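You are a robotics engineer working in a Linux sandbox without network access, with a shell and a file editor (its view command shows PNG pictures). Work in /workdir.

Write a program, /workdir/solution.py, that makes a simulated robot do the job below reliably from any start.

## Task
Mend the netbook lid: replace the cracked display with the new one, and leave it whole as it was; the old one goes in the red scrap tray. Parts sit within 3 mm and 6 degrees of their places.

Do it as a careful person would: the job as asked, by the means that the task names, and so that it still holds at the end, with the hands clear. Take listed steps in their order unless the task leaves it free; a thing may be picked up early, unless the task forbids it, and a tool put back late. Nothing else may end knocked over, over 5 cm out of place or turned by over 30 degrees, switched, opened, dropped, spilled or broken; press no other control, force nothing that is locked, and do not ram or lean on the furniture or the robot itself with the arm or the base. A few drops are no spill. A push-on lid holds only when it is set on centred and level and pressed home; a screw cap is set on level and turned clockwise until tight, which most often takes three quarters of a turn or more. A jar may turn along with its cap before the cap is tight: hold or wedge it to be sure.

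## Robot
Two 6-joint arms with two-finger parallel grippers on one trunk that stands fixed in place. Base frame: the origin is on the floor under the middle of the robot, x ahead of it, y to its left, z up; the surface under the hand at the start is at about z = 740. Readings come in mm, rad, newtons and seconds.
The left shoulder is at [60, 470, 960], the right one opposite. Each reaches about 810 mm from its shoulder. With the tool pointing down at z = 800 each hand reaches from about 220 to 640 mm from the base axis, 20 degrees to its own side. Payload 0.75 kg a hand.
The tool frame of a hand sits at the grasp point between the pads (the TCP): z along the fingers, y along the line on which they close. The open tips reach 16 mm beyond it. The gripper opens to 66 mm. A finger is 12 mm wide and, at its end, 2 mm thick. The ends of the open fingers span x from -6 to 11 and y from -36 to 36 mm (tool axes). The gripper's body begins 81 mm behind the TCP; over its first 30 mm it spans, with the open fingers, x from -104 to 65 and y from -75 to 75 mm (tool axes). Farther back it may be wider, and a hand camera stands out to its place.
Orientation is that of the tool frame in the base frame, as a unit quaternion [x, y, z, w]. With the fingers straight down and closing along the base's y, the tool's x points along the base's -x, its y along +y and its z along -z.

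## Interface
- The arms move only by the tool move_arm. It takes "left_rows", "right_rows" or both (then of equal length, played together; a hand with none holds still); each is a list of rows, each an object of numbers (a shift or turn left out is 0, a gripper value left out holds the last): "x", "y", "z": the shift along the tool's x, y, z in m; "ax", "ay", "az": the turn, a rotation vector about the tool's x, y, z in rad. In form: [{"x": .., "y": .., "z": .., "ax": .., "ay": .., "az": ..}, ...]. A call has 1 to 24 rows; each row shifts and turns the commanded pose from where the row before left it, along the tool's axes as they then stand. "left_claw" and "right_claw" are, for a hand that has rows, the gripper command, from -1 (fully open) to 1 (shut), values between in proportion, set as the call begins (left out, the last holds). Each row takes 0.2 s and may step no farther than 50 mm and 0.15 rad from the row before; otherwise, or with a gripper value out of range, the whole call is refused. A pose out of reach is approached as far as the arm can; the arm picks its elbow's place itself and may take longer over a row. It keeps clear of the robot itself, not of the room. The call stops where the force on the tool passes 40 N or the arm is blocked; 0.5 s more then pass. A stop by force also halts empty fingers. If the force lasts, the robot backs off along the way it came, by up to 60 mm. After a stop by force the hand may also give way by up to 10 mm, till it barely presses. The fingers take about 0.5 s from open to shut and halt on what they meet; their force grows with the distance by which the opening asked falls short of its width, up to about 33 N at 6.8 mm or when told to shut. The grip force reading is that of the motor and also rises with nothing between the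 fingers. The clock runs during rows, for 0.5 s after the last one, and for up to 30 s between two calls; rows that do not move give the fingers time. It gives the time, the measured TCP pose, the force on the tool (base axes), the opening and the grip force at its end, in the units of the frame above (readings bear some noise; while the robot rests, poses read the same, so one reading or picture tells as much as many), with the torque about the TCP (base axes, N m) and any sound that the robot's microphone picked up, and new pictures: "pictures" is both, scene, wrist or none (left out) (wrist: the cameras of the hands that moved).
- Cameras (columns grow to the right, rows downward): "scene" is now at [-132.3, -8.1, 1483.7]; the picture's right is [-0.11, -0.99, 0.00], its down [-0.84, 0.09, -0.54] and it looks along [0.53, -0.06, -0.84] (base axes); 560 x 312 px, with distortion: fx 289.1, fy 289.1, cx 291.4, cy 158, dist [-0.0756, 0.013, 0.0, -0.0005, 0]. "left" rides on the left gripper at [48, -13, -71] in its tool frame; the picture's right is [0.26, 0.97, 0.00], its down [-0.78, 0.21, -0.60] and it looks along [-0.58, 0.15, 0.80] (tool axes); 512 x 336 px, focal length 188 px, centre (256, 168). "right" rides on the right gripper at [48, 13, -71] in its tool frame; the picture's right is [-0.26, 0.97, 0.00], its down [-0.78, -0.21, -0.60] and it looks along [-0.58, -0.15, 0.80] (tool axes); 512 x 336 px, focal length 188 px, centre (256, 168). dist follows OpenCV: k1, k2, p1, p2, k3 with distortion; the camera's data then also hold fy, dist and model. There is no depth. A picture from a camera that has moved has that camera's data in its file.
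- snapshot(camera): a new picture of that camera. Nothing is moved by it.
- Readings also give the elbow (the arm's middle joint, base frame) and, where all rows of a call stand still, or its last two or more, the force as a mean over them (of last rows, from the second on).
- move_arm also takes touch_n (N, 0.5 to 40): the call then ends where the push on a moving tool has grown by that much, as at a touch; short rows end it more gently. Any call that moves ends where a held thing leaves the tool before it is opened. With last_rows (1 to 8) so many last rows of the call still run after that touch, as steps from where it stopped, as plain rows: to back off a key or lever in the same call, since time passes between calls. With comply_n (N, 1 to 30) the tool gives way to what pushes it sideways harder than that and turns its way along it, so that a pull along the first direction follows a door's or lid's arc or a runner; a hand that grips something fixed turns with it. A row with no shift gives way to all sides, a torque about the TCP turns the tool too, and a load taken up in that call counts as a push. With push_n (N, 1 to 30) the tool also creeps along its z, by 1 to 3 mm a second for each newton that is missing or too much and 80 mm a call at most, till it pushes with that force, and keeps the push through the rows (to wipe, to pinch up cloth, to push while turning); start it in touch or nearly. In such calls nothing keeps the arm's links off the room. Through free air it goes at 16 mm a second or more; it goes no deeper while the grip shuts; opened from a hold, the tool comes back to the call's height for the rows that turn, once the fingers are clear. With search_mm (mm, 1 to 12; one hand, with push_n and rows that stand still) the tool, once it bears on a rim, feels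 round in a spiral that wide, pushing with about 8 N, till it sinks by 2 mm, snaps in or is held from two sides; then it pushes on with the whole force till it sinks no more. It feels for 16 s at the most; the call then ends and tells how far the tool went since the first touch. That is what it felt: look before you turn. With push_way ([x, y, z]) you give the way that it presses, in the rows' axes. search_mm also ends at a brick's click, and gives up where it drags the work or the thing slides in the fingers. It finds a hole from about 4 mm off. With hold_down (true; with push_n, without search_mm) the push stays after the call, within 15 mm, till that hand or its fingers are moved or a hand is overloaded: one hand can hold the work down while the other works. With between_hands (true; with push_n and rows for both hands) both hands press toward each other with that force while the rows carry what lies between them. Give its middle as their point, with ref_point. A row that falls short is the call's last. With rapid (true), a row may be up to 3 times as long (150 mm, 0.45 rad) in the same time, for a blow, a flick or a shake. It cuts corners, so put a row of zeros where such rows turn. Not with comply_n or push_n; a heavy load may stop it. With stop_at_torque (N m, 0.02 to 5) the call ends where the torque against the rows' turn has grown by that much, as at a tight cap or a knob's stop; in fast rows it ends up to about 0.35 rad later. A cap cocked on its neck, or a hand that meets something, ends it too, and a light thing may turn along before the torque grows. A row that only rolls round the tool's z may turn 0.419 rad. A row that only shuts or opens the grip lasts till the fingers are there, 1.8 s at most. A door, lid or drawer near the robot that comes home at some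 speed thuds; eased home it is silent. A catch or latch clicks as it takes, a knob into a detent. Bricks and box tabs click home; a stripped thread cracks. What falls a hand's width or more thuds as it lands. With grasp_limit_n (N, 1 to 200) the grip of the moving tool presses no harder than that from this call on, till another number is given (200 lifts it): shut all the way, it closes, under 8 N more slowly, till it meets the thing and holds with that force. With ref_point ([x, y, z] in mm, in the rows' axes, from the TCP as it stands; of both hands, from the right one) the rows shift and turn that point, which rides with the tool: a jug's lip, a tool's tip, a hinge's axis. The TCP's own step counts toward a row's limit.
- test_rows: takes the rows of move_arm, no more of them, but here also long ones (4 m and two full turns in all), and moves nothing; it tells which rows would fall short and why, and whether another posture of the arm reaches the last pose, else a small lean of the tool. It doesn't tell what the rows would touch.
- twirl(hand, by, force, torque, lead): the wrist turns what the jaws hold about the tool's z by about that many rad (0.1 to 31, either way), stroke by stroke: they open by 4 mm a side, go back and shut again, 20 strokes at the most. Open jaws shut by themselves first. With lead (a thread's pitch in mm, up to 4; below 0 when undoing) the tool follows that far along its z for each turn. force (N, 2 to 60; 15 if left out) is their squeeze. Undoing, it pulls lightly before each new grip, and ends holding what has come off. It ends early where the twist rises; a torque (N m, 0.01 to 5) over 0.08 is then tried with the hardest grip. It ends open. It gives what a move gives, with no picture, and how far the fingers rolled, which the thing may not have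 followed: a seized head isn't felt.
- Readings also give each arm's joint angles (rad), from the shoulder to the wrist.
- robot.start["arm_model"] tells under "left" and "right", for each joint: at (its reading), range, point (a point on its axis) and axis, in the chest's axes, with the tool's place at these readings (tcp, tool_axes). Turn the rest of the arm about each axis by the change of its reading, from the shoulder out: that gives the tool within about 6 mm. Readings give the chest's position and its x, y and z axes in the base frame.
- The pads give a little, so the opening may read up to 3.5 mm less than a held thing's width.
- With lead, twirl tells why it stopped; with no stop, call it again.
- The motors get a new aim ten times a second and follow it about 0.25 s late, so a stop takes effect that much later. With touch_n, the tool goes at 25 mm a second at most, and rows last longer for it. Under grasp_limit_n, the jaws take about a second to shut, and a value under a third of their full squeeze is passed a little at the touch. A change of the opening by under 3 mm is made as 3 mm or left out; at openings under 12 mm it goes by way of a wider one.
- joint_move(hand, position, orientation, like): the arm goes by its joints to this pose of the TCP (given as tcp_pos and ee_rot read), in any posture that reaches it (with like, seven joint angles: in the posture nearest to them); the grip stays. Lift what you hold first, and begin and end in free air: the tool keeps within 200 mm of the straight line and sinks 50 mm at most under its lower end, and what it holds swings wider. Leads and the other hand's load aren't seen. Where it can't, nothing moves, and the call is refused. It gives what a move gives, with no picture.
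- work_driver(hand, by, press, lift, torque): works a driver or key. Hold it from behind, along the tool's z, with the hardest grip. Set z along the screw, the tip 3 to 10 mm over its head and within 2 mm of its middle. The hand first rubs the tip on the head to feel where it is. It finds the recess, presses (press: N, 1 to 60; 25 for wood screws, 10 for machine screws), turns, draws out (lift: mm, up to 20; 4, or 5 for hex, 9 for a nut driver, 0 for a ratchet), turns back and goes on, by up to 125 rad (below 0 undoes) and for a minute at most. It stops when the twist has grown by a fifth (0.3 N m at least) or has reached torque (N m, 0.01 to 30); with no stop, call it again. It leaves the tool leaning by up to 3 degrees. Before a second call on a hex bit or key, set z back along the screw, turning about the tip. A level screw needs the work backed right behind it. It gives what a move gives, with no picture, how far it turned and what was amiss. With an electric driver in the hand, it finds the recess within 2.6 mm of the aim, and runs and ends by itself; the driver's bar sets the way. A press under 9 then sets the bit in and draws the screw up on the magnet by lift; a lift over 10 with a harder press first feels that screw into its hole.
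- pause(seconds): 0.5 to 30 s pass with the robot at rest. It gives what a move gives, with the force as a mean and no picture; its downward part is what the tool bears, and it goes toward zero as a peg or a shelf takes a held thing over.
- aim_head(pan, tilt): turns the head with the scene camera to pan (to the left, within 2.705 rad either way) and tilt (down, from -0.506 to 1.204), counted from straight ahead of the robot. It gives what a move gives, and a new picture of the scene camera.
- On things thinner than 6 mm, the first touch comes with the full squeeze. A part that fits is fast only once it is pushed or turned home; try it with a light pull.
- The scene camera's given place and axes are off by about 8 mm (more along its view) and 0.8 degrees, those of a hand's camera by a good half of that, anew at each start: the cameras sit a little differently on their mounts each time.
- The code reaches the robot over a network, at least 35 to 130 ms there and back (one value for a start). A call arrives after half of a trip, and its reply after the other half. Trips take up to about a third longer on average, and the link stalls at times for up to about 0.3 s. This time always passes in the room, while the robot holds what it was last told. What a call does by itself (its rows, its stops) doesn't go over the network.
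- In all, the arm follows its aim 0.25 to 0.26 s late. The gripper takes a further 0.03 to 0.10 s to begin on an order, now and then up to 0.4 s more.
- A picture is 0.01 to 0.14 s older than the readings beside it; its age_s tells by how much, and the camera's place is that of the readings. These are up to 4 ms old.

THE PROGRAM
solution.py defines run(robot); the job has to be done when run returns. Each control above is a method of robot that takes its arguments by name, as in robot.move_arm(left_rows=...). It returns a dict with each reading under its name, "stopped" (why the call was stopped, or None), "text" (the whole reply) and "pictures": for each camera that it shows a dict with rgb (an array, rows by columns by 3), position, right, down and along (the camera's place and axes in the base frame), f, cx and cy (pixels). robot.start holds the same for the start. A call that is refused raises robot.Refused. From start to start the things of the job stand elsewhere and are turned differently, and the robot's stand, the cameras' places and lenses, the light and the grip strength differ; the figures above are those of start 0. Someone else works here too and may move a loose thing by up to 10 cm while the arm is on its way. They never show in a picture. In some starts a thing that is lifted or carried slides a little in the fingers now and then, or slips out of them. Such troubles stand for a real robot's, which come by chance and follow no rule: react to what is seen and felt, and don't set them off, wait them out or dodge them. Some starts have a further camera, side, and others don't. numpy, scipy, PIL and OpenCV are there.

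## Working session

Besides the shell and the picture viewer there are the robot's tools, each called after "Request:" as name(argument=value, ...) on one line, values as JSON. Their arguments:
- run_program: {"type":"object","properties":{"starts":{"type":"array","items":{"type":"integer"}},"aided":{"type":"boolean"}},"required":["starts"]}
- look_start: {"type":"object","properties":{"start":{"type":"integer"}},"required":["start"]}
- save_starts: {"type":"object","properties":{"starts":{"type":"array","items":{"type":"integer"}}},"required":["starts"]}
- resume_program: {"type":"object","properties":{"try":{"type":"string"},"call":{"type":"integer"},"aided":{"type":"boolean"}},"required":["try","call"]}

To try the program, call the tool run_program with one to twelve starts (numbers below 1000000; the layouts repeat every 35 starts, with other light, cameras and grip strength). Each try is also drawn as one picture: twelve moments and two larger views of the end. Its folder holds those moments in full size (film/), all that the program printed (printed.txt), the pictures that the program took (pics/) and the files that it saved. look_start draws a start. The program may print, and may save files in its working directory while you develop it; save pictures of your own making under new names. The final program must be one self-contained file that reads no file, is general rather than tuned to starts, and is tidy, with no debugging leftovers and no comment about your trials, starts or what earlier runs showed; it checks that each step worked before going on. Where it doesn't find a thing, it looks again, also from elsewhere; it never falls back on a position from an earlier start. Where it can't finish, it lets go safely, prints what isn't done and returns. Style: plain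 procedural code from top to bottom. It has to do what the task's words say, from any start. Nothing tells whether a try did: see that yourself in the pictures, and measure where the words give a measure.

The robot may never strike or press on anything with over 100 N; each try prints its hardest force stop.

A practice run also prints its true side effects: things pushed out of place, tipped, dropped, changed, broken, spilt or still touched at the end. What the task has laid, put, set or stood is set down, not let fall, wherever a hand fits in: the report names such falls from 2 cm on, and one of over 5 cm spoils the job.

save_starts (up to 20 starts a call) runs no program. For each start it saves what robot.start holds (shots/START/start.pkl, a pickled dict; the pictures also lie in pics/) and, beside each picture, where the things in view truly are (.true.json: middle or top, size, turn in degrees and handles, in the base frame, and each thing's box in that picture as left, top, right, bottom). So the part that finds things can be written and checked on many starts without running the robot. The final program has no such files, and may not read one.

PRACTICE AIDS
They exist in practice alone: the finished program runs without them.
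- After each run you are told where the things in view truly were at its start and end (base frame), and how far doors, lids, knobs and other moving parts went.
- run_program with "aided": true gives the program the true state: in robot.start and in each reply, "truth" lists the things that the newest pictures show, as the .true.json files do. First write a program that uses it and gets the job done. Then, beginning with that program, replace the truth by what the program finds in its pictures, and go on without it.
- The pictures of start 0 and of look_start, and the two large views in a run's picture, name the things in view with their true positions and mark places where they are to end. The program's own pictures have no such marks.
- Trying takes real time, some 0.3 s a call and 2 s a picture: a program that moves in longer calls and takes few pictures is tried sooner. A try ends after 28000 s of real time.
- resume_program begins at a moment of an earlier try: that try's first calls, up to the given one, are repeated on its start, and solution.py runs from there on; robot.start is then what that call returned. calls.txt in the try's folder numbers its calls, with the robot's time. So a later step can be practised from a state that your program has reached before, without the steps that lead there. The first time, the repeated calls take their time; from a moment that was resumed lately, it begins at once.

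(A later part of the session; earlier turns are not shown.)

```bash
cd /workdir/work; cat src/00_head.py src/10_geom.py src/20_arm.py src/30_motion.py
```

```text
"""Replace the cracked display of the netbook lid.

Lengths are in mm and angles in rad, unless a name says degrees. Work is done in the
lid's frame: its origin lies on the kit board under the middle of the lid, x points away
from the hinges, y toward the scrap tray and z up.
"""
import re
from types import SimpleNamespace

import cv2
import numpy as np
from scipy.ndimage import map_coordinates
from scipy.optimize import least_squares
from scipy.spatial.transform import Rotation


class Unfinished(Exception):
    """A step could not be done."""


    """An attempt at a step went wrong, and the step is to be begun anew."""


# ---------------------------------------------------------------- geometry

def frame(rot=np.eye(3), pos=(0, 0, 0)):
    out = np.eye(4)
    out[:3, :3] = rot
    out[:3, 3] = pos
    return out


def shift(x=0.0, y=0.0, z=0.0):
    return frame(pos=(x, y, z))


def turn(axis, degrees):
    return frame(Rotation.from_euler(axis, degrees, degrees=True).as_matrix())


def inverse(pose):
    return frame(pose[:3, :3].T, -pose[:3, :3].T @ pose[:3, 3])


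def carry(pose, points):
    return np.asarray(points, float) @ pose[:3, :3].T + pose[:3, 3]


def offset(pose, base):
    """Shift and rotation vector that take base to pose, in the common frame."""
    spin = Rotation.from_matrix(pose[:3, :3] @ base[:3, :3].T).as_rotvec()
    return np.r_[pose[:3, 3] - base[:3, 3], spin]


def nudged(pose, step):
    return frame(Rotation.from_rotvec(step[3:]).as_matrix() @ pose[:3, :3], pose[:3, 3] + step[:3])


def yaw_of(pose):
    return np.degrees(np.arctan2(pose[1, 0], pose[0, 0]))


def tilt_of(pose):
    return np.degrees(np.arccos(np.clip(abs(pose[2, 2]), 0, 1)))


def spread(mm, degrees):
    """Six standard deviations from those of the shift and of the turn."""
    return np.r_[np.broadcast_to(mm, 3), np.radians(np.broadcast_to(degrees, 3))]


# ---------------------------------------------------------------- arm model

JOINTS = [0, 1, 3, 4, 5, 6]
FRICTION = np.radians([0.32, 0.74, 0.42, 0.1, 0.05, 0.25])   # half the dead band of each joint
LEARNING = np.array([0.8, 0.8, 0.6, 0.5, 0.4, 0.5])
SMALL = np.radians([0.06, 0.06, 0.1, 0.1, 0.1, 0.2])
STIFFNESS = np.degrees([1.5, 4.2, 4.0, 0.5, 1.6, 0.2]) * 1000   # N mm per rad
SAG = np.radians([0.0, 0.4, 0.0, 0.0, 0.2, 0.0])
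FULL_GAP = 66.0
TIP = np.array([3.0, 0.0, 16.0])                             # middle of the fingertips, tool frame
TIP_CORNERS = TIP + [(x, y, 0) for x in (-4.85, 4.85) for y in (-2.1, 2.1)]
BOARD_HEIGHT = 745.0
CLEAR_HEIGHT = 70.0
WANDER = spread(0.7, 0.2)                                    # pose error that no joint offset explains


def new_arm(robot, side):
    """An arm's chain, its newest readings, and what is known of its errors.

    The state holds six joint offsets, the lid's place in the base frame, and a small
    pose error that lasts only while the hand stays near.
    """
    start = robot.start
    model = start["arm_model"][side]
    chest = frame(np.array(start["chest axes"]).T, start["chest position"])
    axes = np.array(model["axis"])[JOINTS] @ chest[:3, :3].T
    tool = Rotation.from_matrix(np.array(model["tool_axes"]).T).as_matrix()
    arm = SimpleNamespace(
        robot=robot, side=side, sign=1 if side == "left" else -1,
        zero=np.array(model["at"])[JOINTS], limits=np.array(model["range"])[JOINTS],
        pivots=carry(chest, np.array(model["point"])[JOINTS]),
        axes=axes / np.linalg.norm(axes, axis=1)[:, None],
        home=chest @ frame(tool, model["tcp"]),
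        state=np.r_[np.zeros(8), BOARD_HEIGHT, np.zeros(6)],
        doubt=np.diag(np.r_[np.radians([3, 1.2, 1.5, 4, 3, 3]), 30, 30, 3, WANDER] ** 2),
        lag=np.zeros(6), joints=None, mount=None, parked=True, work=None, part=None, grip=None, pinch=0.0)
    arm.limits[4, 0] = 0.1                                   # a straight wrist would flip over
    take_reading(arm, start)
    return arm


def chain(arm, joints):
    """Tool pose in the base frame at these joint angles, and its Jacobian."""
    pose, axes, pivots = np.eye(4), [], []
    spins = Rotation.from_rotvec(arm.axes * (joints - arm.zero)[:, None]).as_matrix()
    for axis, pivot, spin in zip(arm.axes, arm.pivots, spins):
        axes.append(pose[:3, :3] @ axis)
        pivots.append(carry(pose, pivot))
        pose = pose @ frame(spin, pivot - spin @ pivot)
    pose = pose @ arm.home
    return pose, np.r_[np.cross(axes, pose[:3, 3] - pivots).T, np.transpose(axes)]


def solve_joints(arm, pose, guess):
    """Joint angles near guess for a tool pose in the base frame, or None."""
    joints = np.array(guess, float)
    for _ in range(40):
        now, jacobian = chain(arm, joints)
        error = offset(pose, now)
        if np.abs(error * [1, 1, 1, 200, 200, 200]).max() < 0.01:
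            return joints
        step = np.linalg.lstsq(jacobian, error, rcond=None)[0]
        joints += step / max(1, np.abs(step).max() / 0.3)
    return None


def take_reading(arm, reply):
    side = arm.side
    joints = np.array(reply[side + "_joint angles"])[JOINTS]
    pose, jacobian = chain(arm, joints)
    error = np.array(reply[side + "_tcp_pos"]) - pose[:3, 3]
    slope = jacobian[:3]
    joints += slope.T @ np.linalg.solve(slope @ slope.T + 1e4 * np.eye(3), error)
    if arm.joints is not None:
        moved = offset(chain(arm, joints)[0], chain(arm, arm.joints)[0])
        keep = np.exp(-np.linalg.norm(moved * [1, 1, 1, 200, 200, 200]) / 80 - 0.01)
        fade = np.r_[np.ones(9), np.full(6, keep)]
        arm.state = arm.state * fade
        arm.doubt = arm.doubt * np.outer(fade, fade) + np.diag(np.r_[np.zeros(9), WANDER ** 2 * (1 - keep ** 2)])
    arm.joints = joints
    arm.gap = reply[side + "_finger_gap"]
    arm.force = np.array(reply[side + "_contact_force"])
    follow(arm)


def follow(arm):
    if arm.part is not None:
        arm.part.pose = tool_pose(arm) @ arm.grip


def tool_model(arm, state):
    """Tool pose in the lid's frame for a state, and its derivative by that state."""
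    pose, jacobian = chain(arm, arm.joints + state[:6])
    pose = nudged(shift(*-state[6:9]) @ pose, state[9:])
    return pose, np.c_[jacobian, np.r_[-np.eye(3), np.zeros((3, 3))], np.eye(6)]


def tool_pose(arm):
    return tool_model(arm, arm.state)[0]


def tip_of(pose):
    return carry(pose, TIP)


def joints_for(arm, pose, margin=0.0, guess=None):
    """Motor readings that put the tool at a pose of the lid's frame, or None if it is out of reach.

    margin is the reach to spare in mm; each joint then keeps a hundredth of a rad per mm to spare.
    """
    wanted = shift(*arm.state[6:9]) @ nudged(pose, -arm.state[9:])
    out = wanted[:3, 3] - 200 * wanted[:3, 2] - arm.pivots[1]
    if np.linalg.norm(out) > 604 - margin:
        return None
    if guess is None:
        waist = -arm.sign * np.arctan2(out[1], out[0])
        roll = waist - arm.sign * np.arctan2(wanted[0, 1], wanted[1, 1])
        guess = [waist, 0.4, 1.4, 0.0, 1.3, (roll + np.pi) % (2 * np.pi) - np.pi]
    joints = solve_joints(arm, wanted, guess)
    if joints is None:
        return None
    joints -= arm.state[:6]
    slack = 0.01 + margin / 100
    inside = (joints > arm.limits[:, 0] + slack) & (joints < arm.limits[:, 1] - slack)
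    return joints if inside.all() else None


def hand_at(point, yaw=0.0, lean=0.0, heading=0.0):
    """Tool pose with the fingertips at point. They point down, leaning by some degrees toward heading.

    At yaw 0 the fingers close along y and the camera looks along x.
    """
    leaning = turn("z", heading) @ turn("y", -lean) @ turn("z", -heading)
    return shift(*point) @ leaning @ turn("z", yaw) @ turn("y", 180) @ shift(*-TIP)


def bearing(arm, point):
    """Direction in degrees from the arm's shoulder to a point."""
    out = np.asarray(point)[:2] + arm.state[6:8] - arm.pivots[1][:2]
    return np.degrees(np.arctan2(out[1], out[0]))


def reaching(arm, point, yaw=0.0, margin=25.0):
    """The most upright tool pose at point that leaves the elbow some bend, or None."""
    for lean in range(0, 50, 2):
        pose = hand_at(point, yaw, lean, bearing(arm, point))
        if joints_for(arm, pose, margin) is not None:
            return pose
    return None


# ---------------------------------------------------------------- motion

def row_between(before, after):
    local = inverse(before) @ after
    values = np.r_[local[:3, 3] / 1000, Rotation.from_matrix(local[:3, :3]).as_rotvec()]
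    return dict(zip(("x", "y", "z", "ax", "ay", "az"), map(float, values)))


def play(arm, rows, **options):
    """One call of the arm; False if it was stopped. What is heard is noted on the part being worked on."""
    reply = arm.robot.move_arm(**{arm.side + "_rows": rows}, **options)
    take_reading(arm, reply)
    for sound in re.findall("snap|click|pop", reply.get("heard") or ""):
        if arm.work is not None:
            arm.work.clicked = sound != "pop"
    return not reply["stopped"]


def send(arm, aims, gap=None, rest=1):
    """Command a list of joint angles, one a row; False if the move was stopped."""
    aims = [arm.joints + arm.lag] + aims
    poses = [chain(arm, aims[0] - SAG)[0]]
    for joints in aims[1:]:
        before = poses[-1]
        step = offset(chain(arm, joints - SAG)[0], before)
        count = int(max(np.linalg.norm(step[:3]) / 48, np.linalg.norm(step[3:]) / 0.14)) + 1
        poses += [nudged(before, step * (i + 1) / count) for i in range(count)]
    rows = [row_between(a, b) for a, b in zip(poses, poses[1:])] + [{"x": 0.0}] * rest
    claw = {} if gap is None else {arm.side + "_claw": 1 - 2 * gap / FULL_GAP}
    done = all(play(arm, rows[first:first + 24], **claw) for first in range(0, len(rows), 24))
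    arm.lag = aims[-1] - arm.joints if done else np.zeros(6)
    return done


def way_through(arm, poses, stride, joints, margin=0.0):
    """Joint angles along straight lines through poses, at most stride mm apart; None if out of reach."""
    way = [joints]
    for before, pose in zip(poses, poses[1:]):
        step = offset(pose, before)
        count = int(max(np.linalg.norm(step[:3]) / stride, np.linalg.norm(step[3:]) / min(0.11, stride / 150))) + 1
        for i in range(1, count + 1):
            way.append(joints_for(arm, nudged(before, step * i / count), margin, way[-1]))
            if way[-1] is None:
                return None
    return way


def move(arm, *poses, stride=35.0, gap=None, free=True, push=0.0):
    """Move the tool through poses, leading each joint by its friction; False if the move was stopped.

    A move that is not free may end in touch; it then presses down with push newtons.
    """
    way = way_through(arm, [tool_pose(arm), *poses], stride, arm.joints)
    if way is None:
        raise Again("the %s arm cannot reach %s" % (arm.side, tip_of(poses[-1]).round()))
    load = -push * chain(arm, way[-1])[1][2] / STIFFNESS
    lead, aims = np.clip(arm.lag, -FRICTION, FRICTION) / 2, []
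    for before, joints in zip(way, way[1:]):
        sense = np.clip(((joints - before) * min(len(way) - 1, 5) + load) / SMALL, -1, 1)
        lead = sense * FRICTION + (1 - np.abs(sense)) * lead
        aims += ([] if aims else [before + lead]) + [joints + lead]
    aims += [aims[-1] + load * share for share in (0.3, 0.6, 0.8, 1.0) if push]
    done = send(arm, aims, gap, rest=2 if push else 1)
    if done and free:
        slid = (np.abs(sense) == 1) & ((arm.joints - way[0]) * sense > SMALL)
        arm.lag += LEARNING * (np.where(slid, lead, np.clip(arm.lag, -FRICTION, FRICTION)) - arm.lag)
    return done


def relax(arm):
    """Stop pressing, without moving away."""
    send(arm, [arm.joints + np.clip(arm.lag, -FRICTION, FRICTION) / 2])


def set_gap(arm, gap):
    send(arm, [], gap, rest=4)


def misfit(pose, goal, points):
    """The largest level and upright distance by which points of pose lie from those of goal."""
    error = carry(pose, points) - carry(goal, points)
    return np.linalg.norm(error[:, :2], axis=1).max(), np.abs(error[:, 2]).max()


def settle(arm, pose, within=0.8, points=(TIP,), stride=10.0, tries=14):
    """Move to pose and correct till these points of the tool's frame are that near, height counting half."""
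    for attempt in range(tries):
        before = tip_of(tool_pose(arm))
        done = move(arm, pose, stride=stride)
        level, upright = misfit(tool_pose(arm), pose, points)
        if max(level, upright / 2) < within * (1 + attempt / tries):
            return
        tip = tip_of(tool_pose(arm))
        left = np.linalg.norm(tip - tip_of(pose))
        if not done or attempt and left > 2.5 and np.linalg.norm(tip - before) < left / 4:
            note('blocked', tip - tip_of(pose), arm.force)  # dev
            relax(arm)
            return


def touch_down(arm):
    """Lower the hand in short steps till something bears it."""
    start = tool_pose(arm)
    for depth in range(3, 80, 3):
        before = tool_pose(arm)[2, 3]
        move(arm, shift(z=-depth) @ start, stride=3, free=False)
        if depth > 3 and before - tool_pose(arm)[2, 3] < 1.2:
            return


def feel_in(arm):
    """Let the hand feel round for the hole on whose rim the held part stands."""
    relax(arm)
    down = [float(value) for value in -tool_pose(arm)[2, :3]]
    play(arm, [{"x": 0.0}] * 2, push_n=5, search_mm=4, push_way=down)
    arm.lag = np.zeros(6)


def raised(pose, height):
    """A tool pose lifted till the fingertips are at least that high."""
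    return shift(z=max(0, height - tip_of(pose)[2])) @ pose


def travel(arm, pose, gap=None):
    """Take the empty hand to pose by way of free air."""
    here, there = raised(tool_pose(arm), CLEAR_HEIGHT), raised(pose, CLEAR_HEIGHT)
    if tip_of(tool_pose(arm))[2] < CLEAR_HEIGHT - 10:
        move(arm, here, stride=12)
    last = joints_for(arm, there)
    if last is None:
        raise Again("the %s arm cannot reach %s" % (arm.side, tip_of(pose).round()))
    base = shift(*-arm.state[6:9])
    between = [raised(base @ chain(arm, arm.joints + (last - arm.joints) * share + arm.state[:6])[0], CLEAR_HEIGHT)
               for share in (0.25, 0.5, 0.75) if np.abs(last - arm.joints).max() > 0.5]
    move(arm, *between, there, gap=gap)
    if there[2, 3] > pose[2, 3]:
        move(arm, pose, stride=15)


def park(arm):
    travel(arm, hand_at(np.array([330, arm.sign * 420, 200]) - np.r_[arm.state[6:8], 0]))
```

```bash
cd /workdir/work; cat src/40_vision.py src/50_shapes.py
```

```text
# ---------------------------------------------------------------- pictures and edge fitting

# Corners of two convex pieces that cover a finger; y counts outward from its pad.
FINGER_HULLS = (
    np.array([(-1.8, 0, 16), (7.9, 0, 16), (7.9, 2.1, 16), (-1.8, 2.1, 16),
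              (-23, 6, -44), (-23, 28, -44), (19.3, 5, -39), (19.3, 26, -39)]),
    np.array([(x, y, z) for y in (6.5, 28) for x, z in
              ((23.5, -41), (26.3, -46), (26, -51), (23.5, -55), (18.5, -60), (18.5, -75), (-30, -75), (-23, -44))]))
# What changes across an edge, going outward: weights of the grey, blue and red channel.
ANY, TO_LIGHT, TO_DARK = (0, 0, 0), (1, 0, 0), (-1, 0, 0)
TO_BLUE, FROM_BLUE, FROM_RED = (0, 1, 0), (0, -1, 0), (0, 0, -1)


def project(view, camera, points):
    local = (np.asarray(points, float) - camera[:3, 3]) @ camera[:3, :3]
    return local[..., :2] / np.maximum(local[..., 2:], 1e-3) * view.focal + view.centre, local[..., 2]


def blocked(view, pixels):
    """Whether pixels lie outside the picture or behind the fingers."""
    height, width = view.mask.shape
    cols = np.clip(np.round(pixels[..., 0]), 0, width - 1).astype(int)
    rows = np.clip(np.round(pixels[..., 1]), 0, height - 1).astype(int)
    return view.mask[rows, cols]


def values_at(image, pixels):
    return map_coordinates(image, [pixels[..., 1], pixels[..., 0]], order=1, mode="nearest")


def cover_hull(view, mask, camera, points):
    pixels = np.clip(project(view, camera, points)[0], -5000, 5000)
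    cv2.fillConvexPoly(mask, cv2.convexHull(pixels.round().astype(np.int32)), 1)


def finger_mask(view, mount, gap, grow):
    mask = np.zeros(view.rgb.shape[:2], np.uint8)
    for sign in (1, -1):
        for hull in FINGER_HULLS:
            cover_hull(view, mask, mount, (hull + [0, gap / 2, 0]) * [1, sign, 1])
    mask[[0, -1]] = mask[:, [0, -1]] = 1
    return cv2.dilate(mask, np.ones((2 * grow + 1,) * 2, np.uint8)) > 0


def make_view(arm, picture):
    """A hand camera's picture as grey, blue and red channels, with the fingers masked out."""
    smooth = cv2.GaussianBlur(np.asarray(picture["rgb"], np.float32), (0, 0), 0.7)
    red, green, blue = smooth.transpose(2, 0, 1)
    total = red + green + blue + 40
    view = SimpleNamespace(
        rgb=smooth, focal=picture["f"], centre=np.array([picture["cx"], picture["cy"]]) - 0.5, gap=arm.gap,
        channels=(np.sqrt(smooth.mean(2) + 5) * 20, (blue - red) / total * 500, (red - green) / total * 250))
    view.mask = finger_mask(view, arm.mount, arm.gap, 3)
    view.camera = tool_pose(arm) @ arm.mount
    return view


def snapshot(arm):
    return make_view(arm, arm.robot.snapshot(camera=arm.side)["pictures"][arm.side])


def hidden(eye, points, solids):
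    """Whether each point is hidden from eye by one of solids, a list of (pose, boxes)."""
    out = np.zeros(len(points), bool)
    for pose, boxes in solids:
        boxes, back = np.array(boxes, float), inverse(pose)
        start = carry(back, points)[:, None]
        way = carry(back, eye) - start + 1e-9
        low, high = (boxes[:, 0::2] + 0.2 - start) / way, (boxes[:, 1::2] - 0.2 - start) / way
        enter, leave = np.minimum(low, high).max(2), np.maximum(low, high).min(2)
        out |= ((enter < leave) & (leave > 0) & (enter < 1)).any(1)
    return out


def edge_samples(view, camera, edges, solids):
    """Visible points along edges, about 5 pixels apart, with the picture's normal at each."""
    table = np.array(edges, float)
    along = np.linspace(0, 1, 80)
    lines = table[:, None, 0] + (table[:, 1] - table[:, 0])[:, None] * along[:, None]
    pixels, depth = project(view, camera, lines)
    inside = (depth > 15) & (np.abs(pixels - view.centre) < view.centre + 20).all(2)
    length = np.linalg.norm(np.diff(pixels, axis=1), axis=2) * (inside[:, 1:] & inside[:, :-1])
    length = np.c_[np.zeros(len(table)), length.cumsum(1)]
    which, share = [], []
    for index in np.flatnonzero(length[:, -1] > 5):
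        span = length[index, -1] - 3
        count = max(1, int(span / 5))
        share += list(np.interp(1.5 + (np.arange(count) + 0.5) * span / count, length[index], along))
        which += [index] * count
    which = np.array(which, int)
    points = table[which, 0] + (table[which, 1] - table[which, 0]) * np.array(share)[:, None]
    pixels = project(view, camera, points)[0]
    seen = ~blocked(view, pixels) & ~hidden(camera[:3, 3], points, solids)
    which, points, pixels = which[seen], points[seen], pixels[seen]
    tangent = project(view, camera, points + (table[which, 1] - table[which, 0]) * 1e-3)[0] - pixels
    normal = tangent[:, ::-1] * [-1, 1] / np.linalg.norm(tangent, axis=1)[:, None]
    outward = project(view, camera, points + table[which, 3] * 0.1)[0] - pixels
    normal *= np.where((outward * normal).sum(1) < 0, -1, 1)[:, None]
    return SimpleNamespace(which=which, points=points, pixels=pixels, normal=normal, kind=table[which, 2])


def edge_strength(view, samples, reach):
    """Offsets along the samples' normals, and how well the picture's slope there fits each sample's kind."""
    steps = np.arange(-reach - 1.5, reach + 1.6, 0.5)
    line = samples.pixels[:, None] + samples.normal[:, None] * steps[:, None]
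    tangent = samples.normal[:, None, ::-1] * [-1, 1]
    slopes = []
    for channel in view.channels:
        profile = sum(values_at(channel, line + tangent * side) for side in (-2, 0, 2)) / 3
        slopes.append((profile[:, 4:] - profile[:, :-4]) / 2)
    slopes = np.stack(slopes, 2)
    strength = np.where(samples.kind.any(1)[:, None], (slopes * samples.kind[:, None]).sum(2),
                        np.sqrt(slopes ** 2 @ [1, 0.3, 0.3]))
    return steps[2:-2], strength * ~blocked(view, line[:, 2:-2])


def match_edges(view, camera, edges, solids, reach):
    """Edge samples, each with the place where the picture shows it (found) and a weight."""
    samples = edge_samples(view, camera, edges, solids)
    steps, strength = edge_strength(view, samples, reach)
    left, middle, right = strength[:, :-2], strength[:, 1:-1], strength[:, 2:]
    peaks = middle * ((middle >= right) & (middle > left) & (middle > 2.5) & (left != 0) & (right != 0))
    best = (np.sqrt(np.abs(peaks)) * np.exp(-(steps[1:-1] / reach) ** 2)).argmax(1)
    pick = np.arange(len(best)), best
    fine = (left[pick] - right[pick]) / (2 * (left[pick] - 2 * middle[pick] + right[pick]) - 1e-9)
    samples.found = samples.pixels + samples.normal * (steps[1:-1][best] + 0.5 * np.clip(fine, -1, 1))[:, None]
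    samples.weight = np.clip(peaks[pick] / 8, 0, 1)
    return samples


def edge_errors(view, camera, points, samples, reach):
    """Errors in pixels of points against their samples, their slopes by the points, and robust weights."""
    local = (points - camera[:3, 3]) @ camera[:3, :3]
    depth = np.maximum(local[:, 2:], 1)
    error = ((local[:, :2] / depth * view.focal + view.centre - samples.found) * samples.normal).sum(1)
    slope = np.c_[samples.normal, -(samples.normal * local[:, :2]).sum(1) / depth[:, 0]] * view.focal / depth
    scale = max(0.7, reach / 3)
    return error, slope @ camera[:3, :3].T, samples.weight / (1 + (error / scale) ** 2) ** 2 / (2 * scale) ** 2


def agreement(error, samples):
    return (np.abs(error) < 1.2) & (samples.weight > 0)


def fit_pose(views, shape, guess, deviation, pivot, solids, step, reaches):
    """Fit the pose of a shape to views, beginning a step from guess.

    shape(eye) gives its edges and boxes; deviation tells how far it may have shifted and turned
    from guess, in the frame pivot. The fit tells the share and number of its visible edge samples
    that the pictures confirm, and a merit that counts an unlikely pose down.
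    """
    axes = np.kron(np.eye(2), pivot[:3, :3])
    information = axes @ np.diag(1 / deviation ** 2) @ axes.T
    moved, relative = nudged(pivot, step), inverse(pivot) @ guess
    for reach in reaches:
        matches, back = [], inverse(moved @ relative)
        for view in views:
            camera = back @ view.camera
            edges, boxes = shape(camera[:3, 3])
            around = [(np.eye(4), boxes)] + [(back @ place, more) for place, more in solids]
            matches.append(match_edges(view, camera, edges, around, reach))
        for _ in range(3):
            total, gradient, good = information, information @ offset(moved, pivot), []
            for view, samples in zip(views, matches):
                points = carry(moved @ relative, samples.points)
                error, slope, weight = edge_errors(view, view.camera, points, samples, reach)
                jacobian = np.c_[slope, np.cross(points - moved[:3, 3], slope)]
                total = total + jacobian.T @ (jacobian * weight[:, None])
                gradient = gradient + jacobian.T @ (weight * error)
                good += list(agreement(error, samples))
            moved = nudged(moved, -np.linalg.solve(total, gradient))
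    step, share = offset(moved, pivot), sum(good) / max(12, len(good))
    return SimpleNamespace(pose=moved @ relative, step=step, share=share, count=sum(good),
                           merit=share - 0.004 * step @ information @ step)


def ring(box, kind, level=5, trim=0.0):
    """The four edges of a box's top (level 5) or bottom (level 4)."""
    x0, x1, y0, y1 = box[:4]
    z = box[level]
    return [((x0, y0 + trim, z), (x0, y1 - trim, z), kind, (-1, 0, 0)),
            ((x1, y0 + trim, z), (x1, y1 - trim, z), kind, (1, 0, 0)),
            ((x0 + trim, y0, z), (x1 - trim, y0, z), kind, (0, -1, 0)),
            ((x0 + trim, y1, z), (x1 - trim, y1, z), kind, (0, 1, 0))]


def facing(box, eye):
    return eye[0] < box[0], eye[0] > box[1], eye[1] < box[2], eye[1] > box[3]


def outline(box, eye, kind, trim=0.0):
    """The level edges of a box that border on its background, seen from eye."""
    pairs = zip(ring(box, kind, 5, trim), ring(box, kind, 4, trim), facing(box, eye))
    return [bottom if near else top for top, bottom, near in pairs]


def feet(box, eye, kind=ANY):
    """The bottom edges of the sides of a box that eye sees."""
    return [edge for edge, near in zip(ring(box, kind, 4), facing(box, eye)) if near]


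def uprights(box, eye, kind=ANY):
    """The upright edges of a box that border on its background."""
    near = facing(box, eye)
    return [((box[i], box[j], box[4]), (box[i], box[j], box[5]), kind, (2 * i - 1, 2 * j - 5, 0))
            for i in (0, 1) for j in (2, 3) if near[i] != near[j]]


# ---------------------------------------------------------------- the kit's shapes

# Boxes are (x0, x1, y0, y1, z0, z1).
BOARD = (-205, 135, -440, 440, -5, 0)
PLATE = (-113, 113, -148, 148, 4.1, 6.1)
SHELL = (-92.9, 92.9, -132.8, 132.8, 6.1, 14.3)
FOIL = (-55.4, 72.4, -105.3, 105.3, 9.2, 9.25)
CLAMPS = [(x - 7.4, x + 7.4, y, y + 11.2, 6.1, 10.4) for x in (-62, 62) for y in (-144, 132.8)]
POSTS = [(-106.3, -97.2, y - 12.1, y + 12.1, 6.1, 21.9) for y in (-92, 92)]
BEZEL = (-93, 93, -132.8, 132.8, 14.3, 24.5)
WINDOW = (-53.4, 74.3, -112, 112, 14.3, 24.5)
PANEL = (-64.4, 79.1, -117.5, 117.5, 9.3, 14.6)
GLASS = (-58.5, 75.2, -114.6, 114.6, 9.3, 14.6)
EARS = [(-38.2, 52, -123.8, -117.6, 9.3, 22), (-38.2, 52, 117.6, 123.8, 9.3, 22)]
TAB = (-71.5, -64.4, -32, 32, 9.8, 11)
TRAY = (-90, 90, -135.5, 135.5, 4, 21.7)
COVER = (-7.5, 7.5, -15, 15, -17, 0)
COVER_LIP = (-7.5, 16.3, -15, 15, -2, 0)
PLUG = (-8.55, 8.55, -12, 12, -10.5, 0)
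PLUG_LABEL = (-6.1, 6.2, -8.7, 8.7, -1, 0)
TRAY_PLACE = shift(-107, 300)
IN_TRAY = shift(-4, 0, TRAY[4] - PANEL[4])
TABLE_HEIGHT = -5.0
STOCK = np.array([-80.0, -325.0, -1.0])                      # where the search for the new display begins


def frame_boxes(outer, inner):
    x0, x1, y0, y1, z0, z1 = outer
    return [(x0, inner[0], y0, y1, z0, z1), (inner[1], x1, y0, y1, z0, z1),
            (x0, x1, y0, inner[2], z0, z1), (x0, x1, inner[3], y1, z0, z1)]


def corners(box):
    return np.array([(x, y, box[4]) for x in box[:2] for y in box[2:4]])


def board_shape(eye):
    near, _, right, left = ring(BOARD, FROM_BLUE)
    far = [((BOARD[1], 250 * side, 0), (BOARD[1], 440 * side, 0), FROM_BLUE, (1, 0, 0)) for side in (1, -1)]
    return [near, right, left] + far, [BOARD]


def lid_sketch(eye):
    return outline(PLATE, eye, TO_BLUE), [PLATE] + frame_boxes(SHELL, (-90.5, 90.5, -130.5, 130.5)) + POSTS


def lid_shape(eye):
    edges, boxes = lid_sketch(eye)
    edges += feet(SHELL, eye, TO_LIGHT) + ring(FOIL, TO_DARK)
    edges += [edge for box in CLAMPS for edge in outline(box, eye, FROM_RED)]
    return edges + [edge for box in POSTS for edge in ring(box, ANY)], boxes


def tray_shape(eye):
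    return outline(TRAY, eye, FROM_RED, 12), frame_boxes((-88, 88, -133, 133, 4, 21.7), (-87, 87, -132, 132))


def bezel_shape(eye):
    edges = ring(BEZEL, ANY) + ring(WINDOW, ANY) + uprights(BEZEL, eye) + feet(BEZEL, eye) + ring(WINDOW, ANY, 4)
    return edges, frame_boxes(BEZEL, WINDOW)


def bezel_sketch(eye):
    inner = zip(ring(WINDOW, TO_DARK), ring(WINDOW, TO_DARK, 4), facing(WINDOW, eye))
    edges = outline(BEZEL, eye, TO_LIGHT) + [top if near else bottom for top, bottom, near in inner]
    return edges, frame_boxes(BEZEL, WINDOW)


def display_sketch(eye):
    return ring(GLASS, TO_LIGHT), [PANEL] + EARS


def display_shape(eye):
    edges = ring(PANEL, ANY) + ring(GLASS, TO_LIGHT) + ring(EARS[0], ANY) + ring(EARS[1], ANY)
    return edges + [ring(TAB, ANY)[i] for i in (0, 2, 3)], [PANEL, TAB] + EARS


def cover_shape(eye):
    return ring(COVER_LIP, ANY) + uprights(COVER, eye) + feet(COVER, eye), [COVER, COVER_LIP]


def plug_shape(eye):
    return ring(PLUG, ANY) + ring(PLUG_LABEL, TO_BLUE) + uprights(PLUG, eye) + feet(PLUG, eye), [PLUG]


def placed(pose, shape, eye):
    """A shape's edges in the frame in which it has this pose."""
    edges = shape(carry(inverse(pose), eye))[0]
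    return [(carry(pose, a), carry(pose, b), kind, pose[:3, :3] @ out) for a, b, kind, out in edges]


def solids_of(kit, but=None):
    """All that can hide an edge: the parts whose place is known."""
    return [(part.pose, part.shape(np.zeros(3))[1]) for part in kit.values()
            if part.pose is not None and part is not but and part.box is not BOARD]


def fixed_scene(kit, eye, rough):
    """Edges that stand fast in the lid's frame, and all that can hide them."""
    edges = []
    for part in kit.values():
        if part.fast and not (rough and part.grips):
            edges += placed(part.pose, part.sketch if rough else part.shape, eye)
    return edges, solids_of(kit)


def new_part(name, shape, box, seat, grips=(), width=0.0, entry=0.0, aside=None):
    """A part, at its seat.

    grips are the fingertips' places on it, each with a cost; width is what the fingers then
    close on; entry is the height over the seat at which its guides begin; aside is where it
    waits. It is fast while it is known to be at its seat.
    """
    large = box[3] > 100
    sketches = {lid_shape: lid_sketch, bezel_shape: bezel_sketch, display_shape: display_sketch}
    if grips:
        freedom = spread(10, (4, 4, 5)) if large else spread((7, 7, 3), (2, 2, 10))
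    else:
        freedom = spread((7, 7, 0.5), (0.3, 0.3, 5))
    return SimpleNamespace(name=name, shape=shape, sketch=sketches.get(shape, shape), box=box, seat=seat, pose=seat,
                           grips=grips, width=width, entry=entry, aside=aside, large=large, freedom=freedom,
                           fast=True, clicked=True)


def new_kit():
    """All the things of the job by name. The new display's place is not known yet."""
    cover = [((-1.7, 0, -10.5), 0)]
    bars = [((x, y, 17.3), abs(x + 3) / 2) for x in (-3, -22, -40) for y in (122.4, -122.4)]
    ears = [((x, y, GLASS[5]), abs(x - 7)) for x in (7, -8, 22) for y in (120.7, -120.7)]
    parts = [
        new_part("board", board_shape, BOARD, np.eye(4)),
        new_part("lid", lid_shape, PLATE, np.eye(4)),
        new_part("tray", tray_shape, TRAY, TRAY_PLACE),
        new_part("left cover", cover_shape, COVER, shift(-101.8, 92, 27.2), cover, 30, 14.5, shift(-162, 80, 17)),
        new_part("right cover", cover_shape, COVER, shift(-101.8, -92, 27.2), cover, 30, 14.5, shift(-162, -80, 17)),
        new_part("bezel", bezel_shape, BEZEL, np.eye(4), bars, 20.8, 5.0, shift(0, 586, TABLE_HEIGHT - BEZEL[4])),
        new_part("plug", plug_shape, PLUG, shift(-74.9, 0, 22.1), [((-1, 0, -6), 0)], 24, 5.0, shift(-158, 0, 10.5)),
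        new_part("old display", display_shape, PANEL, np.eye(4), ears, 6.2, 5.5),
        new_part("new display", display_shape, PANEL, np.eye(4), ears, 6.2, 5.5)]
    kit = {part.name: part for part in parts}
    kit["new display"].pose = None
    kit["new display"].fast = False
    return kit
```

```bash
cd /workdir/work; cat src/60_calib.py src/70_find.py
```

```text
# ---------------------------------------------------------------- finding the hands and the lid

def given_mount(start, side):
    picture = start["pictures"][side]
    tool = Rotation.from_quat(start[side + "_ee_rot"]).as_matrix()
    axes = np.array([picture["right"], picture["down"], picture["along"]]).T
    camera = frame(Rotation.from_matrix(axes).as_matrix(), picture["position"])
    return inverse(frame(tool, start[side + "_tcp_pos"])) @ camera


def finger_edges(gap):
    """The three straight lines of each finger's outline, in the tool frame."""
    edges = []
    for sign in (1, -1):
        for a, b, out in (((-2.5, 0.2, 14), (-17.9, 4.4, -29), (-1, -1, 0)),
                          ((-0.8, 0, 16), (6.9, 0, 16), (0, -1, 1)),
                          ((8.3, 2.9, 14), (14.2, 14.9, -14), (1, 1, 0))):
            ends = (np.array([a, b]) + [0, gap / 2, 0]) * [1, sign, 1]
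            edges.append((ends[0], ends[1], TO_LIGHT, np.array(out) * [1, sign, 1]))
    return edges


def fit_mount(views, given):
    """Where the camera sits on the hand, from the fingers' outlines; and the share of them confirmed."""
    for view in views:
        view.mask = np.zeros_like(view.mask)
    grid = np.stack(np.meshgrid(*[np.arange(-14, 14.1, 1.75)] * 3), -1).reshape(-1, 1, 3)
    score = 0
    for view in views:
        samples = edge_samples(view, given, finger_edges(view.gap), [])
        pixels = project(view, given, samples.points[::2] - grid)[0]
        across = samples.normal[::2] * 3
        contrast = values_at(view.channels[0], pixels + across) - values_at(view.channels[0], pixels - across)
        score = score + np.clip(contrast, -10, 40).mean(1)
    step = np.r_[grid[score.argmax(), 0], 0, 0, 0]
    for reach in (6, 4, 3, 2, 2):
        matches = [match_edges(view, nudged(given, step), finger_edges(view.gap), [], reach) for view in views]

        def errors(step):
            parts = [edge_errors(view, nudged(given, step), samples.points, samples, reach)[0] * samples.weight
                     for view, samples in zip(views, matches)]
            return np.r_[np.concatenate(parts), step / spread(5, 0.35)]
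        fit = least_squares(errors, step, loss="soft_l1", f_scale=0.5, x_scale=spread(1, 0.3))
        step = fit.x
    weights = np.concatenate([samples.weight for samples in matches])
    return nudged(given, step), np.mean((np.abs(fit.fun[:-6]) < 1) & (weights > 0.3))


def search_board(arm, view):
    """The lid's rough place and turn in the base frame from the blue board and the red tray, with a score."""
    x, y = (grid.ravel() for grid in np.meshgrid(np.arange(-240, 180, 16.0), np.arange(-500, 500, 16.0)))

    def within(box, x, y):
        return (x > box[0]) & (x < box[1]) & (y > box[2]) & (y < box[3])
    tray = within(TRAY, x - TRAY_PLACE[0, 3], y - TRAY_PLACE[1, 3])
    blue = within(BOARD, x, y) & ~within(PLATE, x, y) & ~tray
    known = ~((y < -190) & (y > -460) & (x < 70) & (x > -205))
    points = np.c_[x, y, np.where(blue, 0, 10)][known]
    camera = chain(arm, arm.joints)[0] @ arm.mount
    images = [cv2.GaussianBlur(channel, (0, 0), 3) for channel in view.channels[1:]]
    seen = ~view.mask
    low, high = np.percentile(images[0][seen], [45, 97])
    images = [np.clip((images[0] - low) / (high - low + 1e-6), 0, 1) - 0.5, np.clip(images[1] / 60, 0, 1) - 0.5]
    labels = [np.where(blue, 1.0, -0.5)[known], np.where(tray, 1.0, -0.3)[known]]

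    def best_of(xs, ys, yaws):
        results = []
        places = np.array([(px, py, BOARD_HEIGHT) for px in xs for py in ys])
        for yaw in yaws:
            pixels, depth = project(view, camera, carry(turn("z", yaw), points) + places[:, None])
            weight = (depth > 50) & ~blocked(view, pixels)
            cols, rows = (pixels * weight[..., None]).round().astype(int).transpose(2, 0, 1)
            total = sum((image[rows, cols] * label * weight).sum(1) for image, label in zip(images, labels))
            score = total / (weight.sum(1) + 300)
            results.append((score.max(), *places[score.argmax(), :2], yaw))
        return max(results)
    _, x0, y0, yaw = best_of(np.arange(330, 680, 25), np.arange(-300, 301, 25), range(-24, 25, 6))
    near = np.arange(-24, 25, 6)
    score, x0, y0, yaw = best_of(x0 + near, y0 + near, yaw + np.arange(-6, 7, 2))
    return shift(x0, y0, BOARD_HEIGHT) @ turn("z", yaw), score


def assume_lid(arm, place):
    """Put a place of the lid in the base frame into the arm's state; its turn goes into the waist's offset."""
    spin = turn("z", -yaw_of(place))[:3, :3]
    arm.state[0] += arm.sign * np.radians(yaw_of(place))
    arm.state[6:9] = spin @ (place[:3, 3] - arm.pivots[1]) + arm.pivots[1]


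def doubt_lid(arm, mm, degrees):
    """Allow for the lid having slid and turned by about that much."""
    out = arm.state[6:8] - arm.pivots[1][:2]
    slopes = np.zeros((len(arm.state), 3))
    slopes[6:8, :2] = mm * np.eye(2)
    slopes[[0, 6, 7], 2] = np.radians(degrees) * np.array([arm.sign, out[1], -out[0]])
    arm.doubt = arm.doubt + slopes @ slopes.T


def fit_state(arm, kit, view, state, reaches):
    """Refine a guess of the arm's state by the fixed edges in view.

    Gives the share of edges confirmed, the state and its covariance.
    """
    information = np.linalg.inv(arm.doubt)
    for reach in reaches:
        camera = tool_model(arm, state)[0] @ arm.mount
        samples = match_edges(view, camera, *fixed_scene(kit, camera[:3, 3], reach > 5), reach)
        for _ in range(4):
            tool, by_state = tool_model(arm, state)
            error, slope, weight = edge_errors(view, tool @ arm.mount, samples.points, samples, reach)
            jacobian = -np.c_[slope, np.cross(samples.points - tool[:3, 3], slope)] @ by_state
            total = information + jacobian.T @ (jacobian * weight[:, None])
            state = state - np.linalg.solve(total, information @ (state - arm.state) + jacobian.T @ (weight * error))
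    good = agreement(error, samples)
    return good.sum() / max(len(good), 40), state, np.linalg.inv(total)


def correct(arm, kit, view, enough=0.7, least=0.5, restarts=0):
    """Correct the arm's state by a view, searching wider till enough edges agree; gives their share."""
    guesses = np.random.default_rng(0).multivariate_normal(arm.state, arm.doubt / 8, restarts)
    trials = [(arm.state, (4, 2.5, 2)), (arm.state, (9, 6, 4, 2.5, 2))]
    trials += [(guess, (16, 11, 7, 4, 2.5, 2)) for guess in [arm.state, *guesses][:restarts]]
    best = (0, None, None)
    for guess, reaches in trials:
        best = max(best, fit_state(arm, kit, view, guess, reaches), key=lambda fit: fit[0])
        if best[0] >= enough:
            break
    if best[0] >= least:
        arm.state, arm.doubt = best[1:]
        follow(arm)
    view.camera = tool_pose(arm) @ arm.mount
    return best[0]


def look(arm, kit):
    """A new picture, with the hand's place corrected by it. It is lost if it misses the lid where that should show."""
    view = snapshot(arm)
    doubt_lid(arm, 0.15, 0.03)
    in_sight = len(edge_samples(view, view.camera, *fixed_scene(kit, view.camera[:3, 3], False)).points) >= 40
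    view.lost = correct(arm, kit, view) < 0.5 and in_sight
    if view.lost:
        doubt = arm.doubt
        doubt_lid(arm, 8, 2)
        view.lost = correct(arm, kit, view, 0.8, 0.68, restarts=5) < 0.68
        if view.lost:
            arm.doubt = doubt
    return view


def find_lid(arm, kit):
    """Look down from high up till the board is found; gives that view and the joint angles it was taken at."""
    prior = arm.state.copy()
    for x, y, lean in ((330, 230, 8), (300, 330, 14), (360, 160, 0), (260, 200, 20)):
        arm.state = prior.copy()
        move(arm, hand_at((x, arm.sign * y, 270), -arm.sign * 20, lean, -arm.sign * 20), gap=0)
        view = snapshot(arm)
        assume_lid(arm, search_board(arm, view)[0])
        if correct(arm, kit, view, 0.85, 0.6, restarts=8) >= 0.6:
            return view, arm.joints
    raise Unfinished("the lid was not found")


def find_mount(arm, given):
    """Calibrate the hand camera against the fingers, with the bare table behind them."""
    for x, y, yaw in ((-150, 510, 50), (-60, 500, 30), (-170, 540, 80)):
        move(arm, hand_at((x, arm.sign * y, 130), arm.sign * yaw), gap=FULL_GAP)
        move(arm, hand_at((x, arm.sign * y, 85), arm.sign * yaw, -15, arm.sign * yaw))
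        views = [snapshot(arm)]
        set_gap(arm, FULL_GAP / 2)
        views.append(snapshot(arm))
        mount, share = fit_mount(views, given)
        if share > 0.75:
            arm.mount = mount
            return
    raise Unfinished("the %s fingers were not seen clearly" % arm.side)


def survey(arm, kit):
    """Learn the arm's joint offsets from views of the lid, coming lower and turning the wrist."""
    s = arm.sign
    for point, yaw, lean in (((-130, 170, 200), -35, 5), ((-60, 190, 150), -75, 10), ((-140, 110, 120), -10, 5),
                             ((-20, 170, 90), -100, 15), ((-120, 130, 70), -45, 0), ((-30, 130, 65), 0, 0)):
        point = np.array(point) * [1, s, 1]
        pose = hand_at(point, s * yaw, lean, bearing(arm, point))
        if joints_for(arm, pose, 15) is None:
            pose = reaching(arm, point, s * yaw)
        if pose is not None:
            move(arm, pose, gap=FULL_GAP)
            correct(arm, kit, snapshot(arm), 0.85, 0.6, restarts=4)


def take_bearings(arms, kit):
    """Find the lid with each hand's camera, and learn that camera's mount and that arm's errors."""
    for arm in arms:
        move(arm, hand_at((300, arm.sign * 400, 270)))
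    for arm in arms:
        arm.mount = given_mount(arm.robot.start, arm.side)
        doubt = arm.doubt.copy()
        view, joints = find_lid(arm, kit)
        find_mount(arm, arm.mount)
        joints, arm.joints, arm.doubt = arm.joints, joints, doubt
        correct(arm, kit, view, 0.85, 0.6, restarts=4)
        arm.joints = joints
        survey(arm, kit)
        park(arm)
    kit["board"].fast = kit["tray"].fast = False


# ---------------------------------------------------------------- finding loose parts

CONFIRMED = 0.66                                             # share of a part's edges that a picture has to show


def refit(kit, part, views, guess, deviation, pivot=None, draws=6):
    """The best fit of a part's pose near guess. Its plainest edges lead the way from farther off."""
    pivot = guess if pivot is None else pivot
    problem = guess, deviation, pivot, solids_of(kit, part)
    best = fit_pose(views, part.shape, *problem, np.zeros(6), (3, 2, 1.5))
    steps = np.random.default_rng(0).normal(size=(draws, 6)) * deviation @ np.kron(np.eye(2), pivot[:3, :3].T)
    for index, step in enumerate(steps):
        if best.merit < 0.92:
            rough = fit_pose(views, part.sketch, *problem, step * (index > 1), (24, 14, 8, 4, 2)[min(index, 2):])
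            fit = fit_pose(views, part.shape, *problem, rough.step, (2.5, 1.5))
            best = fit if fit.merit > best.merit + 0.025 else best
    return best


def likely_places(view, part, around, radius, yaws, count=5):
    """Level poses near the point around in which the outline of a part's top suits a picture best."""
    cell = 2.0 if part.large else 0.8
    top = [edge for edge in part.shape(np.array([0, 0, 1e4]))[0] if edge[0][2] == edge[1][2] == part.box[5]]
    half = int(np.abs([edge[1][:2] for edge in top]).max() / cell) + 2
    kernels = np.zeros((2, 2 * half + 1, 2 * half + 1), np.float32)
    for a, b, _, out in top:
        i0, j0, i1, j1 = np.round(np.r_[a[:2], b[:2]] / cell).astype(int) + half
        kernels[int(out[0] == 0), i0:i1 + 1, j0:j1 + 1] = 1
    steps = np.arange(-int(radius / cell) - half, int(radius / cell) + half + 1) * cell
    grid = np.stack(np.meshgrid(steps, steps, [part.box[5]], indexing="ij"), -1)[:, :, 0]
    peaks = []
    for yaw in yaws:
        place = shift(*around) @ turn("z", yaw)
        pixels = project(view, view.camera, carry(place, grid))[0].astype(np.float32)
        unseen = cv2.dilate(blocked(view, pixels).astype(np.uint8), np.ones((5, 5), np.uint8)) > 0
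        flat = np.stack([cv2.remap(channel, pixels, None, cv2.INTER_LINEAR) for channel in view.channels], -1)
        slopes = [np.sqrt((cv2.Sobel(flat, -1, axis, 1 - axis) / 8) ** 2 @ np.float32([1, 0.3, 0.3])) for axis in (0, 1)]
        score = 0
        for axis in (0, 1):
            edge = np.clip((slopes[axis] - slopes[1 - axis]) / 5, 0, 1) * ~unseen
            edge = cv2.GaussianBlur(cv2.dilate(edge, np.ones((3, 1) if axis == 0 else (1, 3))), (0, 0), 1.0)
            score = score + cv2.filter2D(np.where(unseen, 0.25, edge).astype(np.float32), -1, kernels[axis])
        tops = (score == cv2.dilate(score, np.ones((9, 9)))) & (np.hypot(grid[..., 0], grid[..., 1]) < radius)
        best = np.argsort(score[tops])[-count:]
        peaks += [(value, place @ shift(x, y)) for value, (x, y, _) in zip(score[tops][best], grid[tops][best])]
    places = []
    for _, pose in sorted(peaks, key=lambda peak: -peak[0]):
        if all(misfit(pose, other, corners(part.box))[0] > 7 * cell for other in places):
            places.append(pose)
            if len(places) == count:
                break
    return places


def tab_shows(view, pose):
    """Whether a display's green contact tab is seen on its hinge side, and not across from it."""
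    greens = []
    for x in (-68.5, 83.2):
        pixels = project(view, view.camera, carry(pose, [(x, y, TAB[5]) for y in range(-28, 29, 2) if abs(y) > 11]))[0]
        cols, rows = pixels[~blocked(view, pixels)].round().astype(int).T
        red, green, blue = view.rgb[rows, cols].T
        greens.append(np.sum((green - np.maximum(red, blue)) / (green + 10) > 0.08))
    note('green', greens)  # dev
    return greens[0] > greens[1] + 2


def on_floor(part, pose):
    """A small part's pose, made level on the board or the table if it is nearly so."""
    x, y, z = carry(pose, (0, 0, part.box[4]))
    floor = 0 if BOARD[0] < x < BOARD[1] else TABLE_HEIGHT
    if part.large or abs(z - floor) > 4 or tilt_of(pose) > 6:
        return pose
    return shift(*pose[:2, 3], floor - part.box[4]) @ turn("z", yaw_of(pose))


def is_twin(kit, part, pose):
    """Whether pose is the place of another part of the same shape."""
    return any(other is not part and other.shape is part.shape and other.pose is not None
               and np.linalg.norm(other.pose[:3, 3] - pose[:3, 3]) < part.box[1] for other in kit.values())


def search_part(kit, part, view, around):
    """The fit of a resting part that suits a picture best, or None."""
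    fits = [] if part.pose is None else [refit(kit, part, [view], on_floor(part, part.pose), part.freedom / 3)]
    if not fits or fits[0].merit < 0.85:
        places, radius = [], 170 if part.large else 130
        for floor in (0, 16) if part.grips else (part.box[4],):
            level = np.r_[around[:2], floor - part.box[4]]
            if part.shape is display_shape:
                found = likely_places(view, part, level, radius, range(0, 180, 3), 3)
                places += found + [pose @ shift(14.7) @ turn("z", 180) for pose in found]
            else:
                yaws = yaw_of(part.pose) + (np.arange(-45, 46, 3) if part.large else np.arange(-72, 73, 8))
                places += likely_places(view, part, level, radius, yaws, 4)
        fits += [refit(kit, part, [view], pose, part.freedom, draws=2) for pose in places]
    note('search', part.name, ' '.join('%.2f/%d' % (f.merit, f.count) for f in fits))  # dev
    fits = [fit for fit in fits if fit.count > (50 if part.large else 12) and not is_twin(kit, part, fit.pose)]
    fits.sort(key=lambda fit: -fit.merit)
    if part.name == "new display":
        fits = [fit for fit in fits[:6] if tab_shows(view, fit.pose)]
    deviation = part.freedom / 2 if part.large else spread((3, 3, 0.5), (0.5, 0.5, 5))
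    fits = [refit(kit, part, [view], on_floor(part, fit.pose), deviation) for fit in fits[:3]]
    return max((fit for fit in fits if fit.merit > CONFIRMED), key=lambda fit: fit.merit, default=None)


def nearest(arms, point):
    return min(arms, key=lambda arm: np.linalg.norm(point[:2] + arm.state[6:8] - arm.pivots[1][:2]))


def bring(arms, arm):
    """Make room for an arm to work."""
    for other in arms:
        if other is not arm and other.part is None and not other.parked:
            park(other)
            other.parked = True
    arm.parked = False


def look_over(arms, kit, point, yaw=0.0):
    """A picture from over a point, taken by the nearer arm; None if that is out of reach."""
    arm = nearest(arms, point)
    pose = reaching(arm, point - turn("z", arm.sign * yaw)[:3, 0] * point[2] / 8, arm.sign * yaw)
    if pose is None:
        return None
    bring(arms, arm)
    travel(arm, pose, gap=FULL_GAP)
    return look(arm, kit)


def find(arms, kit, part):
    """Look for a loose part, first where it was and then from other places, till a picture shows it well."""
    last = STOCK if part.pose is None else part.pose[:3, 3]
    height, best = 230 if part.large else 90, None
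    looks = ((0, 0, 0, 0), (0, 0, 60, -60), (-30, 70, 40, 0), (-30, -70, 40, 30), (60, 0, 60, -30),
             (0, 160, 40, -30), (0, -160, 40, 0), (-120, 0, 40, 0), (120, 0, 40, -30))
    for index, (dx, dy, dz, yaw) in enumerate(looks):
        around = last + (dx, dy, 0)
        view = look_over(arms, kit, np.r_[around[:2], height + dz], yaw)
        fit = None if view is None else search_part(kit, part, view, around)
        if fit is not None and (best is None or fit.merit > best.merit):
            best = fit
        if best is not None and best.merit > 0.8 - 0.03 * index:
            pose = part.pose = best.pose
            note('found', part.name, pose[:3, 3], '%.2f yaw %.1f tilt %.1f' % (best.merit, yaw_of(pose), tilt_of(pose)), truth_of(part))  # dev
            return
    raise Unfinished("the %s was not found" % part.name)


def follow_lid(arms, kit):
    """Look whether the lid has been moved, and if so move the lid's frame along with it."""
    view = look_over(arms, kit, np.array([0.0, 0.0, 230.0]))
    fit = search_part(kit, kit["lid"], view, np.zeros(3)) if view is not None and view.lost else None
    if fit is not None:
        moved = shift(*fit.pose[:2, 3]) @ turn("z", yaw_of(fit.pose))
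        note('lid moved', dg(offset(moved, np.eye(4))))  # dev
        for arm in arms:
            assume_lid(arm, shift(*arm.state[6:9]) @ moved)
            doubt_lid(arm, 3, 0.7)
        for part in kit.values():
            if not part.fast and part.pose is not None:
                part.pose = inverse(moved) @ part.pose
            if part.aside is not None:
                part.aside = inverse(moved) @ part.aside
```

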